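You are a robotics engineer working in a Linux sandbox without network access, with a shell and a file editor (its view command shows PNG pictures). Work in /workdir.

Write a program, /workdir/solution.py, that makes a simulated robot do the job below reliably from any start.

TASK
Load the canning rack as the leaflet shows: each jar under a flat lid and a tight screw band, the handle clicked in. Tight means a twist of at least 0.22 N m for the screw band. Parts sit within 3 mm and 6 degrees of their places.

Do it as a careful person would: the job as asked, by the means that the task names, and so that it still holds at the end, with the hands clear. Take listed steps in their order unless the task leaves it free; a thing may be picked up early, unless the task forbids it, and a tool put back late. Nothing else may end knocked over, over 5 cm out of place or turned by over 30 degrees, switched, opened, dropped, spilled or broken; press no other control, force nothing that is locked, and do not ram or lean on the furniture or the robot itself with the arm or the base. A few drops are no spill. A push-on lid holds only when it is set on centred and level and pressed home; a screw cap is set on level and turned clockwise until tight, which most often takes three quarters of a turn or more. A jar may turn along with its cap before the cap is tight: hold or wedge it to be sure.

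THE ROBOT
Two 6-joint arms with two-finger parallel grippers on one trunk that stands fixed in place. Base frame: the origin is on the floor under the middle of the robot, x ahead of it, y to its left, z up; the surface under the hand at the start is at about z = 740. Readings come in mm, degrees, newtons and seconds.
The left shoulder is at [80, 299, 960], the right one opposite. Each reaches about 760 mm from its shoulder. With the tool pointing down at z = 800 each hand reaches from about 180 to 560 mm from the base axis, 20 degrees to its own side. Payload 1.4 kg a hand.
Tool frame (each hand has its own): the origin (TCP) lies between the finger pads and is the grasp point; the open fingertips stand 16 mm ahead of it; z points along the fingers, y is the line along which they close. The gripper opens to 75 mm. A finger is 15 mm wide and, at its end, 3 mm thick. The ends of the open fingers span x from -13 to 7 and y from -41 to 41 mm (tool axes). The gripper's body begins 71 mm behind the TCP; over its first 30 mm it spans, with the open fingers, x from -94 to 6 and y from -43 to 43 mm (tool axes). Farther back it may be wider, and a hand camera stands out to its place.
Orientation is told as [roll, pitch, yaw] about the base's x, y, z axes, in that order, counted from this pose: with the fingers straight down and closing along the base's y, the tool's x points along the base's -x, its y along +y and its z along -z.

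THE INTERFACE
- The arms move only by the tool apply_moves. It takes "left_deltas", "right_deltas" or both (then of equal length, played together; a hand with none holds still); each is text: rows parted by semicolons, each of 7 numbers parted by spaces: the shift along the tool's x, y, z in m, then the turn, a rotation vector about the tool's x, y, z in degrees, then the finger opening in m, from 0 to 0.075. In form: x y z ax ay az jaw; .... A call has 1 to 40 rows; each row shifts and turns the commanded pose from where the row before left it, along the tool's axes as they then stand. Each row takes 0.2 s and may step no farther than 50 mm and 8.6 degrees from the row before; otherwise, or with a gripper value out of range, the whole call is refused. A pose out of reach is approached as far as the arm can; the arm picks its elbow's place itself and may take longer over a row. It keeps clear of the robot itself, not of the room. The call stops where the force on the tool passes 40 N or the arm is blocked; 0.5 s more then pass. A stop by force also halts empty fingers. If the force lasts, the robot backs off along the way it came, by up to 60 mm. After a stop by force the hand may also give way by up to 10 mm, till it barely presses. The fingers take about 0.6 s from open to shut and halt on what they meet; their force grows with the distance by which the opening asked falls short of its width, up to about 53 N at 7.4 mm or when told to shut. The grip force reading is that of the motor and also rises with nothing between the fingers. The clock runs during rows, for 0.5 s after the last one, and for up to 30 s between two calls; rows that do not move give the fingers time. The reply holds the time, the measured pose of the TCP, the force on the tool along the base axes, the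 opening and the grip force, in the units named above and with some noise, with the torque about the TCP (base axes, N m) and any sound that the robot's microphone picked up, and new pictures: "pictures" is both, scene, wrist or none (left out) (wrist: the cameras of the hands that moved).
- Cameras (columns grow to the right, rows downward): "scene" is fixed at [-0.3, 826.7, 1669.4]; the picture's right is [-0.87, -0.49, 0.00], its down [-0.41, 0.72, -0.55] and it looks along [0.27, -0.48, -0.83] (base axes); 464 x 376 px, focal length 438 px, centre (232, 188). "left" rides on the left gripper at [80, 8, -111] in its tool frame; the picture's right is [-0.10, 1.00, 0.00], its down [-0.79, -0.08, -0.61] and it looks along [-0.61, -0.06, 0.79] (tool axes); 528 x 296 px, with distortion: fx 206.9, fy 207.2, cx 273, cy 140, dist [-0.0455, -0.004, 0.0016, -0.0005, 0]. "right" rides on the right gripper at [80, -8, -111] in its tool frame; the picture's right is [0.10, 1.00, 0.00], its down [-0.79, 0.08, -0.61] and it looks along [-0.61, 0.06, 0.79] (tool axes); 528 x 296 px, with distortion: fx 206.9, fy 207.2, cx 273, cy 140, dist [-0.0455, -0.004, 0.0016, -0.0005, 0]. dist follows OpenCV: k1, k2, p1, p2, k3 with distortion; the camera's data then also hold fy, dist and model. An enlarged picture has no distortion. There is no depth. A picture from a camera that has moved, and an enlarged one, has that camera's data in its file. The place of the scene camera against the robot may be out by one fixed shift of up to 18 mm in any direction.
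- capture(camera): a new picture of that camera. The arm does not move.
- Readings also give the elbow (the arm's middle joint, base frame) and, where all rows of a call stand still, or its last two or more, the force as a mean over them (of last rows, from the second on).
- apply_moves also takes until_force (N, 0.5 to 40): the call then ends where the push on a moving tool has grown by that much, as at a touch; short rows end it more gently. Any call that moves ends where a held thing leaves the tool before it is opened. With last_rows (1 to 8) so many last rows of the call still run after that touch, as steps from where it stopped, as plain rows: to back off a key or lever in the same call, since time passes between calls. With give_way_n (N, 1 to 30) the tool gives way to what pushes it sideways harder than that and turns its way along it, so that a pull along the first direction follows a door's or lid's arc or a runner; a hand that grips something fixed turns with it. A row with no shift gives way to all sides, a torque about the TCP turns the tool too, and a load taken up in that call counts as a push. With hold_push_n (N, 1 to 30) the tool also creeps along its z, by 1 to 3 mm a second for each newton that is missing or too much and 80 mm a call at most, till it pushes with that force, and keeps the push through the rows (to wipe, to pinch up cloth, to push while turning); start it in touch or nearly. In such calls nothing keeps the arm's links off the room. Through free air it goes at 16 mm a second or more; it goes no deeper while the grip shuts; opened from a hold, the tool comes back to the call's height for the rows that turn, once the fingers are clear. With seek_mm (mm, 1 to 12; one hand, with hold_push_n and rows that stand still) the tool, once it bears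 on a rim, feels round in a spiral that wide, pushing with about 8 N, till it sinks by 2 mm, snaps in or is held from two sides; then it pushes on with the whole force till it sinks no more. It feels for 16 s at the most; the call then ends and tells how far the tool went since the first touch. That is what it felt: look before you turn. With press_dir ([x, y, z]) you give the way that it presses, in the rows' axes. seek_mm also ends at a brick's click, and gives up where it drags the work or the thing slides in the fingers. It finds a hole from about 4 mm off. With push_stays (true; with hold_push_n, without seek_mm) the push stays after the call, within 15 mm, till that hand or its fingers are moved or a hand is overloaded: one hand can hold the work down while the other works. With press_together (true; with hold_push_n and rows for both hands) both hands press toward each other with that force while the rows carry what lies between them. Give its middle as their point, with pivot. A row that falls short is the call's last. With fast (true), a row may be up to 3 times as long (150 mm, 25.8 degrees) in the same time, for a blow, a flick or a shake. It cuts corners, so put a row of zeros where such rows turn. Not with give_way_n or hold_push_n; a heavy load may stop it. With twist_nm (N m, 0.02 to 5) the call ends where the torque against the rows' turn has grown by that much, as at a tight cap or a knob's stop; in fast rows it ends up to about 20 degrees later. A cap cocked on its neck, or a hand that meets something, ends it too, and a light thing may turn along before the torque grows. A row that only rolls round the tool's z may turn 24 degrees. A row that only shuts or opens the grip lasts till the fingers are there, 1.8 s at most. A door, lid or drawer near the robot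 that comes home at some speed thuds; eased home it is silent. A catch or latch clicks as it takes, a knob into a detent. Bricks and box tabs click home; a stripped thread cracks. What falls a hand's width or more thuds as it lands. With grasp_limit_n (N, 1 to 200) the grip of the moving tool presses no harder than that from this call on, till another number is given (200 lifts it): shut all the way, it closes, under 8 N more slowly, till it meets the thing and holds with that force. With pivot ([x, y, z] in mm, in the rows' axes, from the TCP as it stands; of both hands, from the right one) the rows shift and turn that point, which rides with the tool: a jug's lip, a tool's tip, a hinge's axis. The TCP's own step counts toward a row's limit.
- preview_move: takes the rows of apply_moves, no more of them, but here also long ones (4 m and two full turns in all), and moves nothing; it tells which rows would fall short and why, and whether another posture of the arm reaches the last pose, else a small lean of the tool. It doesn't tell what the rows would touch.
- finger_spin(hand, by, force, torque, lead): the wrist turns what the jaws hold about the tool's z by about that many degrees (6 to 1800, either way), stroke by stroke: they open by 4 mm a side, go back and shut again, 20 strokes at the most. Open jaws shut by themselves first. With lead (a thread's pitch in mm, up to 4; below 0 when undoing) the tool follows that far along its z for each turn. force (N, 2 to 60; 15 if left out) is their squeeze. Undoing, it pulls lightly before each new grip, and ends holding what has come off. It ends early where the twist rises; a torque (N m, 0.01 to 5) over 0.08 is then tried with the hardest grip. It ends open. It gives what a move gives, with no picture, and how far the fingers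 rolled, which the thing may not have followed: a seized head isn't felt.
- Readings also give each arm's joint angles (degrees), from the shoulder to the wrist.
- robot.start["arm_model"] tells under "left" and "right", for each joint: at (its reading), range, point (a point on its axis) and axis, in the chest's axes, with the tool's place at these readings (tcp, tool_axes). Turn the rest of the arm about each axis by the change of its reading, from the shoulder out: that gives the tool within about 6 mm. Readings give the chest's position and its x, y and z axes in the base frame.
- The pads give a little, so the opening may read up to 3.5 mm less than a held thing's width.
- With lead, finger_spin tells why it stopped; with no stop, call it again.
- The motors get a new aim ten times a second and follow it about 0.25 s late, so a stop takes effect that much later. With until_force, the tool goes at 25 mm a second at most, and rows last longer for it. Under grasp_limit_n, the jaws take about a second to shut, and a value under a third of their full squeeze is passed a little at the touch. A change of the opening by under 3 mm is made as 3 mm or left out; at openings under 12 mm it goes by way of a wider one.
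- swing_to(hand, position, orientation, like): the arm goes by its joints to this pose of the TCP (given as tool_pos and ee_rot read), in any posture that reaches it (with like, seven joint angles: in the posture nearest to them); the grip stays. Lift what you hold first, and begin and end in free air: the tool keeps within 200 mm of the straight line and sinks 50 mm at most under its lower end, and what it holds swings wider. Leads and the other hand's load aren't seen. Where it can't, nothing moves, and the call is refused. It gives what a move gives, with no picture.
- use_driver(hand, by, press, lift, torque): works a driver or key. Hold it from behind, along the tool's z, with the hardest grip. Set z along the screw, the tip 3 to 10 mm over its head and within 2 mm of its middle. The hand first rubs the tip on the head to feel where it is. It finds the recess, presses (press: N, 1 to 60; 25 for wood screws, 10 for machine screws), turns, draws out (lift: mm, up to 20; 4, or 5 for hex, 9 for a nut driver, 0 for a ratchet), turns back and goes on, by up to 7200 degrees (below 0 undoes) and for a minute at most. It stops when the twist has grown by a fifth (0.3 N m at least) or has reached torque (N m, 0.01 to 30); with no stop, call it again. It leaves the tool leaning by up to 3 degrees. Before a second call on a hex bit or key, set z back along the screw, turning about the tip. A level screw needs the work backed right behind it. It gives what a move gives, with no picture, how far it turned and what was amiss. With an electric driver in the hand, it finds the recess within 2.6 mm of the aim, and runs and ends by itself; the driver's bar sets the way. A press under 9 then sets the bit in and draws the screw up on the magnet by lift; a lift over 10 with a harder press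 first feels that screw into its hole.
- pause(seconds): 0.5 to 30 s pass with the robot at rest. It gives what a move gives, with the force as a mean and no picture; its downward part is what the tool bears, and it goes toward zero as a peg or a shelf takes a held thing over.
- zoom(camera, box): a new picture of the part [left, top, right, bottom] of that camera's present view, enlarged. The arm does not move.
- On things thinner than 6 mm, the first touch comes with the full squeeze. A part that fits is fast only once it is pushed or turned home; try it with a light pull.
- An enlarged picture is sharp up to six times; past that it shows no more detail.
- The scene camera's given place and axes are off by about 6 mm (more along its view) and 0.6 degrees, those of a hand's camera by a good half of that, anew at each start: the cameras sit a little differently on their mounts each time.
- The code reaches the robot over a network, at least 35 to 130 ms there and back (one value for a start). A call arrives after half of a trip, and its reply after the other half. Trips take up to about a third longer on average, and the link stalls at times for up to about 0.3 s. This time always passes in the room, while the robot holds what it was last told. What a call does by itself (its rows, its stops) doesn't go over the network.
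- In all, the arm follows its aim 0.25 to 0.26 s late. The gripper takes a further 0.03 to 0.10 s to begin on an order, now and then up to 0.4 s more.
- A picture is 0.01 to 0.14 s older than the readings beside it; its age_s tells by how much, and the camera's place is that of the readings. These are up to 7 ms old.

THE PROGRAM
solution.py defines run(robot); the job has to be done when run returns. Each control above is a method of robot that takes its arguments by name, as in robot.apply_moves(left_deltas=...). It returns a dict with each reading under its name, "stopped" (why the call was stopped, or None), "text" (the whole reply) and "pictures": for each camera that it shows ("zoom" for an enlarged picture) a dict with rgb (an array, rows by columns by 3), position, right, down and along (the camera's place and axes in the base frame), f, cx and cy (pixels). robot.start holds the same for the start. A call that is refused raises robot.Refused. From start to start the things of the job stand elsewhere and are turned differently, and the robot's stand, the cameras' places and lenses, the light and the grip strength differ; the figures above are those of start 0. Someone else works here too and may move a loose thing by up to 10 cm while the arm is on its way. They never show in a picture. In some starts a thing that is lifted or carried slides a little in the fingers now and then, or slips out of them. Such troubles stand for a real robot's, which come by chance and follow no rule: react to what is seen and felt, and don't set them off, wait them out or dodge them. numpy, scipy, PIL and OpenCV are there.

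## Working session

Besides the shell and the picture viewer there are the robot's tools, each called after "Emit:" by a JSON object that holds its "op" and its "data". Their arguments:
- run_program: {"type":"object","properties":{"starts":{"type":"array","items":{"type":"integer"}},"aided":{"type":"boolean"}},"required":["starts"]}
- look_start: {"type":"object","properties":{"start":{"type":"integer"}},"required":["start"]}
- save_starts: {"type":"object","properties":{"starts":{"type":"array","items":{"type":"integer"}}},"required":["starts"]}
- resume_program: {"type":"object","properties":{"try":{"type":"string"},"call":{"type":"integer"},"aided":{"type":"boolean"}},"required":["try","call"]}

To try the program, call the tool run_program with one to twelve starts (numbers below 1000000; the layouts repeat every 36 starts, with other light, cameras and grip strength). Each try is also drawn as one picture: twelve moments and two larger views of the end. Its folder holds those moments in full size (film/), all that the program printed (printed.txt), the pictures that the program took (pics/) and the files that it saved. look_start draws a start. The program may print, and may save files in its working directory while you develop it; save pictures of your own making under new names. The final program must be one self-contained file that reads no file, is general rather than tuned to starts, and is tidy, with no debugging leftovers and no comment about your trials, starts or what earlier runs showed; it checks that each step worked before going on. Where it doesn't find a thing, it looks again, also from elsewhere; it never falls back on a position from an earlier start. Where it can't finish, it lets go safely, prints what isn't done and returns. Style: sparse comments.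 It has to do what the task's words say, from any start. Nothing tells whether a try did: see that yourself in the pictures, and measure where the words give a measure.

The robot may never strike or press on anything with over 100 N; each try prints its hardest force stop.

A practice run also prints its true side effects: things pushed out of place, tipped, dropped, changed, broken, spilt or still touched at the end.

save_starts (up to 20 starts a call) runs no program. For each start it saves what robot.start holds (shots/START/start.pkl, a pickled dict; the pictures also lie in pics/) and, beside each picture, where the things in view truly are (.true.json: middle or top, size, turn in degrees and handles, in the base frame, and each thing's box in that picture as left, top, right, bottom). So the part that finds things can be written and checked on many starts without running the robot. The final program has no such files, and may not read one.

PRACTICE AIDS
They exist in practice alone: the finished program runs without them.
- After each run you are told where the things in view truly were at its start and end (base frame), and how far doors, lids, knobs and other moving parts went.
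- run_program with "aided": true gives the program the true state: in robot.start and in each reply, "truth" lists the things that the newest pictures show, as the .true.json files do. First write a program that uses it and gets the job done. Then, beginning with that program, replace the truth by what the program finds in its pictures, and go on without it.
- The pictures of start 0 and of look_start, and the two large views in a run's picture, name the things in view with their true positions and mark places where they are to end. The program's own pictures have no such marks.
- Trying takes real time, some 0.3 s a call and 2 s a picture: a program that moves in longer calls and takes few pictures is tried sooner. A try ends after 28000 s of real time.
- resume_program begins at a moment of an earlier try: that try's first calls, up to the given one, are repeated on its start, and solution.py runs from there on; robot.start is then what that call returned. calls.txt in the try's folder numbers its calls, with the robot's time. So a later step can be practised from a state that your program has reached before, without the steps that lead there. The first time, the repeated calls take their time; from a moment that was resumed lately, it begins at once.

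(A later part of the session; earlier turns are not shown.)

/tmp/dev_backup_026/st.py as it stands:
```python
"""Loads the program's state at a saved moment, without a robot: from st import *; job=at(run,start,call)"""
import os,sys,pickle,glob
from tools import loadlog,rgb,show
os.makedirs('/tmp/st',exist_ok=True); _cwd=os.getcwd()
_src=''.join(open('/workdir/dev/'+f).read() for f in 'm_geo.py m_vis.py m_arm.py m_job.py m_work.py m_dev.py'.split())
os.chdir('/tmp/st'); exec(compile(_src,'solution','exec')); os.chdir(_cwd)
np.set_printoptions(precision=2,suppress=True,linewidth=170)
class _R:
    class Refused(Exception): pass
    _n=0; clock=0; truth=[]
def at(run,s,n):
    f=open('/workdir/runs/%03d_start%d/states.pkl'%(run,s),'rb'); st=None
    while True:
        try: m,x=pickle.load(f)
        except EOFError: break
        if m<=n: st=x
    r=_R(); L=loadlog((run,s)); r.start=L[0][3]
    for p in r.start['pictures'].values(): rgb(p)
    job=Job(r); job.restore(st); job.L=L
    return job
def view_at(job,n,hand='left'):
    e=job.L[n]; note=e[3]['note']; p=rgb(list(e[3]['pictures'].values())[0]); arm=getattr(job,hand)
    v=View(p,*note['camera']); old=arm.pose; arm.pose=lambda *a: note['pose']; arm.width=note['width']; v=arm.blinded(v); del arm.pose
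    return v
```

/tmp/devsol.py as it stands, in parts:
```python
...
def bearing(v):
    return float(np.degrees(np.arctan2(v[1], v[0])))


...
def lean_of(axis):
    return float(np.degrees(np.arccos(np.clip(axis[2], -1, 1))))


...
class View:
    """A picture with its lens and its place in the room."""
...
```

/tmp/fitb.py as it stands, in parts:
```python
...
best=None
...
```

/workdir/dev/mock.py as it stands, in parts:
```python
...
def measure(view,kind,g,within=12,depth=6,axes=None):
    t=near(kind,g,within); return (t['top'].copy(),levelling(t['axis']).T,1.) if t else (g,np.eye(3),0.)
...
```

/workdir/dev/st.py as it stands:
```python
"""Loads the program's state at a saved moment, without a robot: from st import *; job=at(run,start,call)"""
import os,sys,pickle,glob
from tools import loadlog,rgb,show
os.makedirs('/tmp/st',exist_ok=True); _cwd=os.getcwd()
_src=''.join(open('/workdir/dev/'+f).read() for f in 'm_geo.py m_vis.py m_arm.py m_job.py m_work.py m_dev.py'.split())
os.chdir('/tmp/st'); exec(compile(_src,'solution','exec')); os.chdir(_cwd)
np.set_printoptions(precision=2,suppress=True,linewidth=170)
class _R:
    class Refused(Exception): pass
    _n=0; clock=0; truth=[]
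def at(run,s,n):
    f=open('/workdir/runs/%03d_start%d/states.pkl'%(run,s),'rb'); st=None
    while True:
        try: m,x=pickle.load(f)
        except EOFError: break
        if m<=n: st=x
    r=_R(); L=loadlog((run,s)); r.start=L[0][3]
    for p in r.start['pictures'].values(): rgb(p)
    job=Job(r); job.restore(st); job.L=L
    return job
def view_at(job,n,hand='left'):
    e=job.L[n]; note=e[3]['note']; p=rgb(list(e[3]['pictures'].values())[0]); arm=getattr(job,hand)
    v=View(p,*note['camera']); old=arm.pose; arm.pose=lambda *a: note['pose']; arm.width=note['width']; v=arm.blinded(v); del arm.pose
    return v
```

View /workdir/dev/a.png

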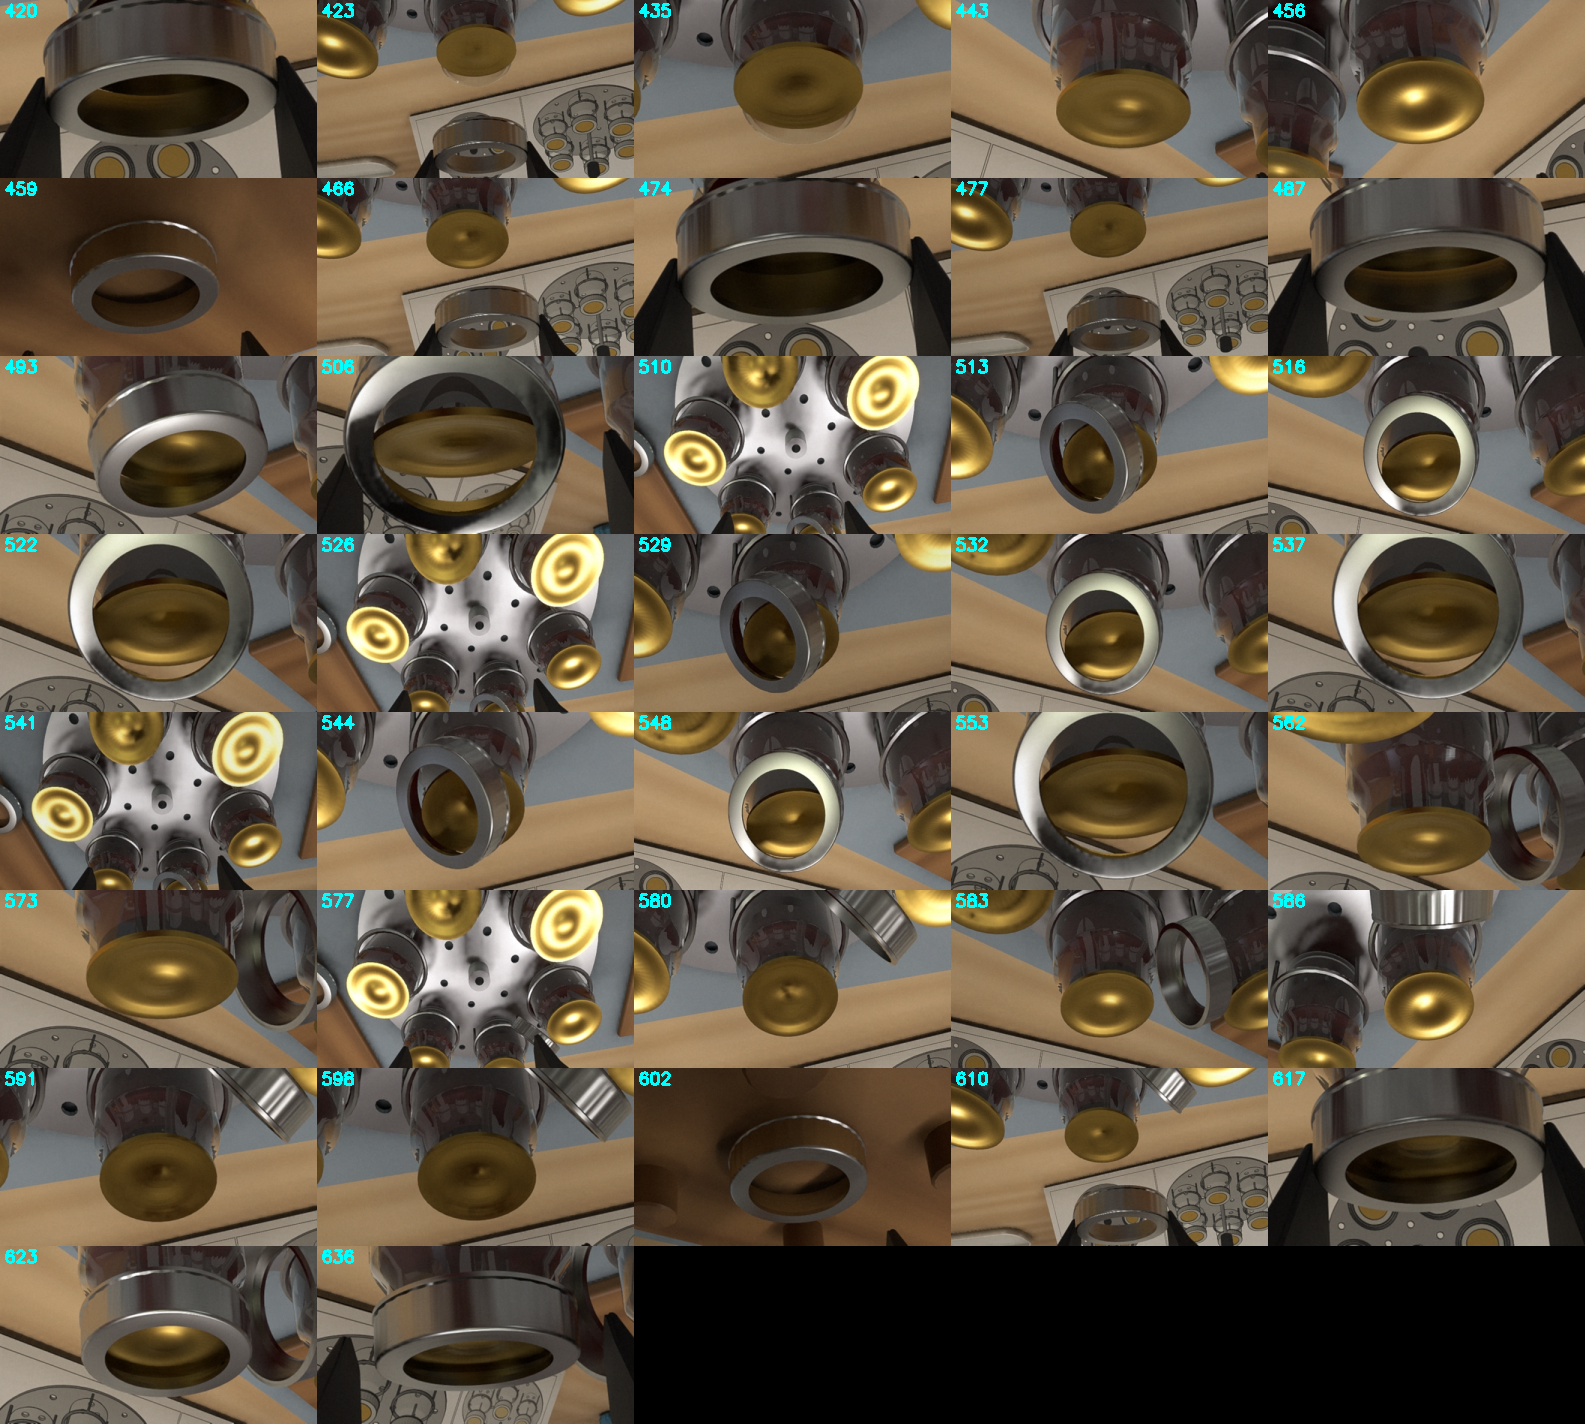

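View /workdir/dev/b.png

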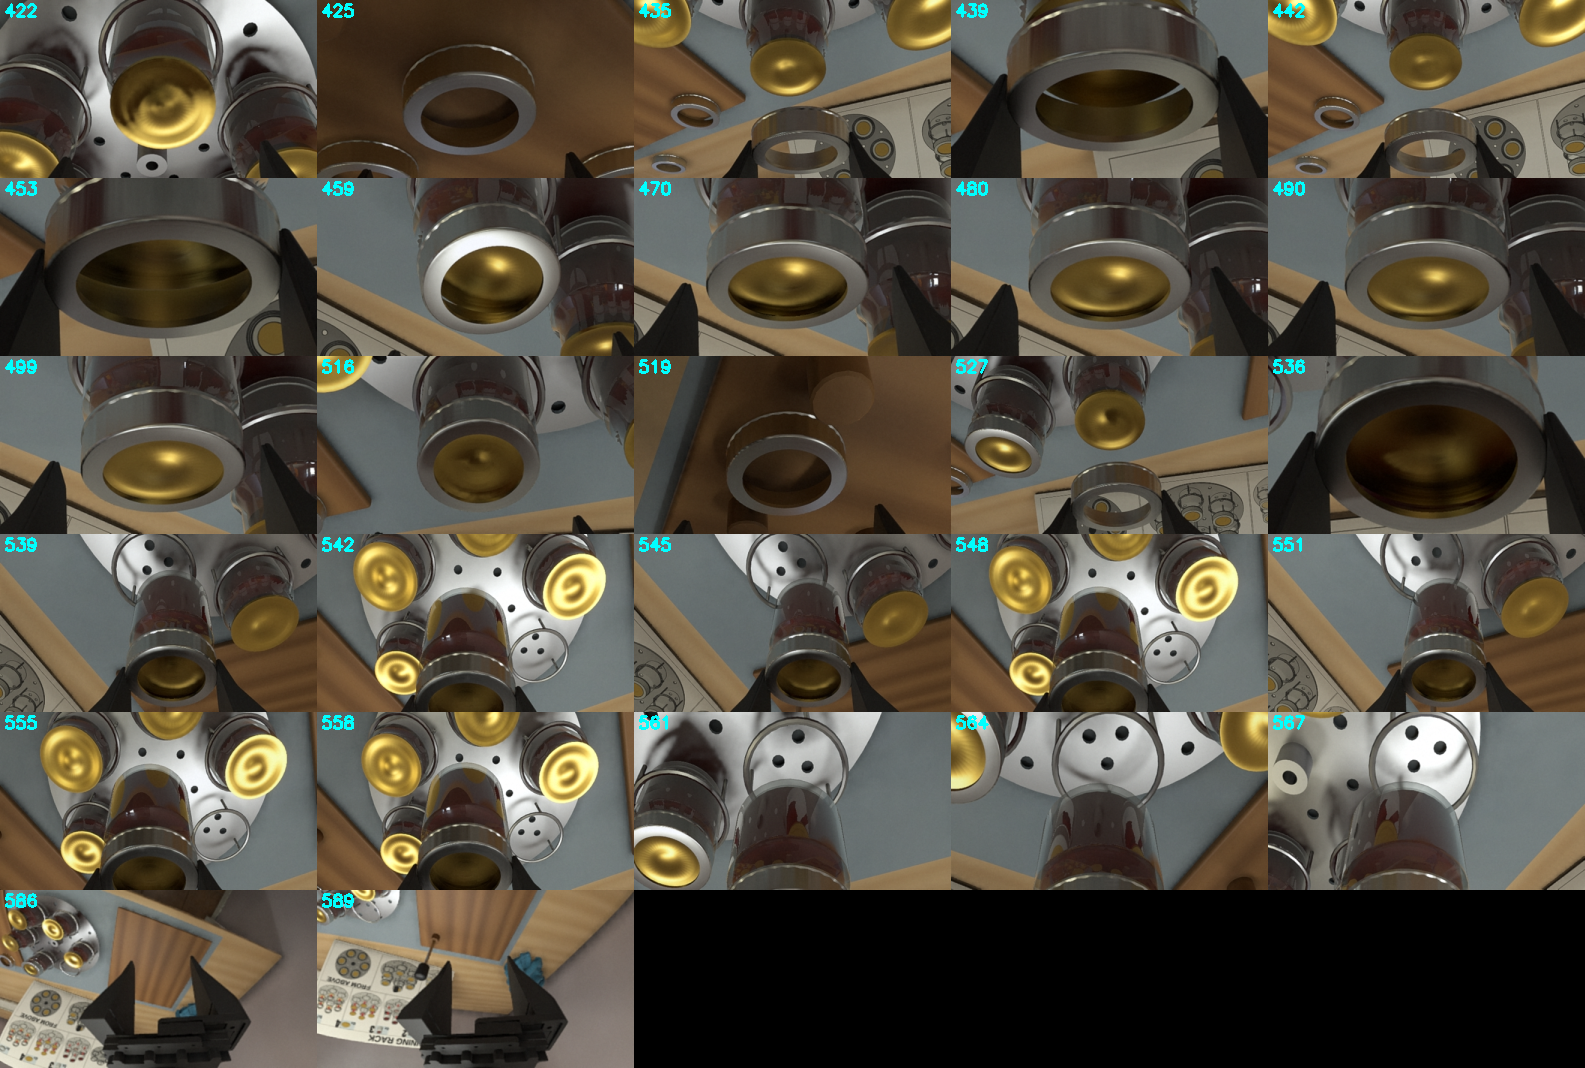

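```bash
cd /workdir/dev; cat > mz.py <<'EOF'
from st import *
import json
def V(run,n):
    f=glob.glob(f'/workdir/runs/{run}/pics/{n:03d}_*.png')[0]; p=json.load(open(f[:-4]+'.json')); p['rgb']=cv2.imread(f)[...,::-1].copy()
    return View(p,np.array(p['position']),np.array([p[k] for k in('right','down','along')]).T)
def fit(run,n,kind,px,dist):
    v=V(run,n); d=v.axes@np.r_[(np.array(px)-v.centre)/v.focal,1]; d/=np.linalg.norm(d); best=None
    for s in dist:
        r=measure(v,kind,v.p+s*d,8,8.0)
        if best is None or r[2]>best[2]: best=r
    ax=best[1][:,2]; print(run,n,kind,best[0],'lean %.1f toward %.0f'%(lean_of(ax),bearing(ax)),'share %.2f'%best[2],'cam',v.p,'along',v.axes[:,2], 'in cam',(best[0]-v.p)@v.axes,ax@v.axes)
k=1/0.6
B=(140,146,152); 
for n,kind,px,d in ((435,'lid',(154,68),(170,185,200)),(435,'band',(161,152),B),(439,'band',(163,105),B),(442,'lid',(157,62),(170,185,200)),(453,'band',(163,105),B),(527,'lid',(158,63),(170,185,200)),(527,'band',(165,150),B),(536,'band',(163,100),B),(539,'band',(172,138),B)):
    fit('041_start98',n,kind,np.array(px)*k,d)
for n,kind,px,d in ((466,'lid',(150,62),(170,185,200)),(466,'band',(168,153),B),(474,'band',(162,105),B),(477,'lid',(157,50),(170,185,200)),(477,'band',(162,155),B),(487,'band',(162,100),B),(493,'band',(180,112),(150,165,180)),(506,'band',(137,85),B),(610,'lid',(150,66),(170,185,200)),(617,'band',(162,100),B),(623,'band',(163,108),(150,165,180))):
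    fit('041_start126',n,kind,np.array(px)*k,d)
EOF
python3 mz.py 2>&1 | cut -c5-200; sed -n 470,479p ../runs/041_start98/calls.txt | tr '\n' ';'; echo; sed -n 427,460p ../runs/041_start126/calls.txt | tr '\n' ';'
```

```text
start98 435 lid [558.2   83.96 834.73] lean 5.0 toward 172 share 1.00 cam [435.2 149.7 948.4] along [ 0.85 -0.41 -0.32] in cam [-10.83 -62.65 168.33] [ 0.05  0.92 -0.4 ]
start98 435 band [554.8   90.21 896.33] lean 4.2 toward 177 share 0.91 cam [435.2 149.7 948.4] along [ 0.85 -0.41 -0.32] in cam [ -2.08  -6.64 143.2 ] [ 0.05  0.92 -0.38]
start98 439 band [554.95  83.73 846.65] lean 5.6 toward -41 share 0.89 cam [448.  139.3 924.2] along [ 0.77 -0.39 -0.5 ] in cam [ -2.12  -6.67 143.15] [ 0.04  0.91 -0.42]
start98 442 lid [556.51  87.89 834.85] lean 2.0 toward -139 share 1.00 cam [438.2 146.2 957.2] along [ 0.84 -0.41 -0.34] in cam [ -6.06 -69.37 165.88] [ 0.05  0.93 -0.36]
start98 453 band [548.1   87.92 842.52] lean 5.5 toward 170 share 0.95 cam [432.6 147.7 901.9] along [ 0.83 -0.42 -0.37] in cam [ -2.13  -6.69 142.79] [ 0.03  0.89 -0.45]
start98 527 lid [561.   175.81 832.03] lean 4.4 toward -177 share 0.98 cam [439.8 215.1 962.7] along [ 0.88 -0.27 -0.39] in cam [ -7.35 -69.45 168.62] [ 0.04  0.89 -0.46]
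start98 527 band [561.95 175.91 899.22] lean 4.6 toward -179 share 0.85 cam [439.8 215.1 962.7] along [ 0.88 -0.27 -0.39] in cam [ -2.13  -7.59 142.93] [ 0.04  0.88 -0.46]
start98 536 band [543.21 175.24 838.74] lean 13.1 toward 175 share 0.98 cam [424.3 215.7 906.3] along [ 0.86 -0.28 -0.43] in cam [ -2.22  -7.45 142.42] [ 0.01  0.79 -0.61]
start98 539 band [549.32 192.99 882.24] lean 2.2 toward -161 share 0.91 cam [506.6  91.4 973.5] along [ 0.29  0.75 -0.6 ] in cam [ -2.29  -7.52 142.88] [ 0.    0.79 -0.62]
start126 466 lid [622.   250.67 833.39] lean 3.8 toward -170 share 1.00 cam [481.4 278.5 939.7] along [ 0.95 -0.14 -0.27] in cam [-13.48 -63.24 166.33] [ 0.06  0.94 -0.33]
start126 466 band [618.56 258.64 893.85] lean 3.1 toward -167 share 0.85 cam [481.4 278.5 939.7] along [ 0.95 -0.14 -0.27] in cam [ -1.05  -7.07 145.81] [ 0.06  0.95 -0.32]
start126 474 band [621.18 251.43 846.21] lean 8.8 toward -14 share 0.90 cam [497.  270.7 919.3] along [ 0.88 -0.13 -0.46] in cam [ -1.01  -6.95 145.22] [ 0.06  0.95 -0.32]
start126 477 lid [619.12 254.81 834.12] lean 1.3 toward -39 share 0.98 cam [484.  273.3 948.1] along [ 0.96 -0.14 -0.25] in cam [ -5.43 -75.42 160.85] [ 0.07  0.97 -0.24]
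start126 477 band [621.63 252.94 904.19] lean 4.2 toward -174 share 0.86 cam [484.  273.3 948.1] along [ 0.96 -0.14 -0.25] in cam [ -1.08  -7.07 145.71] [ 0.06  0.94 -0.32]
start126 487 band [615.29 251.18 841.63] lean 3.4 toward -171 share 0.92 cam [479.1 272.4 888.2] along [ 0.95 -0.14 -0.27] in cam [ -1.08  -7.   145.32] [ 0.06  0.94 -0.33]
start126 493 band [613.3  251.85 839.41] lean 12.7 toward 176 share 0.98 cam [527.6 135.4 912.6] along [ 0.56  0.8  -0.22] in cam [ -4.82 -39.35 157.13] [ 0.22  0.92 -0.33]
start126 506 band [608.02 234.21 835.55] lean 3.7 toward -156 share 0.52 cam [530.7 134.  877.9] along [ 0.56  0.8  -0.22] in cam [ -6.68 -12.7  132.7 ] [ 0.06  0.96 -0.28]
start126 610 lid [625.39 249.7  831.6 ] lean 3.6 toward -169 share 1.00 cam [485.5 279.  943.1] along [ 0.95 -0.14 -0.27] in cam [-14.79 -68.69 167.12] [ 0.06  0.95 -0.32]
start126 617 band [618.82 249.17 837.57] lean 4.4 toward -168 share 0.92 cam [481.5 269.4 885.1] along [ 0.95 -0.14 -0.28] in cam [ -1.01  -7.04 146.55] [ 0.07  0.94 -0.35]
start126 623 band [620.76 250.96 837.37] lean 2.7 toward -179 share 0.96 cam [528.  135.  914.2] along [ 0.56  0.8  -0.23] in cam [-10.44 -41.07 161.73] [ 0.07  0.97 -0.25]
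470 659.9 s zoom;471 661.2 s apply_moves;472 662.7 s apply_moves;473 664.0 s apply_moves;474 665.5 s apply_moves;475 667.0 s apply_moves;476 670.4 s apply_moves;477 671.2 s swing_to;478 671.4 s zoom;479 673.0 s apply_moves;
427 587.6 s zoom;428 588.9 s apply_moves;429 589.8 s swing_to;430 589.9 s zoom;431 591.8 s apply_moves;432 593.0 s apply_moves;433 594.5 s apply_moves;434 596.0 s apply_moves;435 597.4 s apply_moves;436 598.9 s apply_moves;437 600.5 s apply_moves;438 602.0 s apply_moves;439 603.6 s apply_moves;440 603.8 s zoom;441 604.6 s apply_moves;442 606.5 s apply_moves;443 608.2 s apply_moves;444 611.2 s apply_moves;445 612.0 s swing_to;446 612.2 s zoom;447 613.5 s apply_moves;448 614.3 s swing_to;449 615.6 s apply_moves;450 616.8 s apply_moves;451 618.1 s apply_moves;452 619.6 s apply_moves;453 624.3 s apply_moves;454 625.4 s apply_moves;455 626.4 s apply_moves;456 630.5 s apply_moves;457 631.3 s swing_to;458 631.5 s zoom;459 633.5 s apply_moves;460 636.7 s apply_moves;
```

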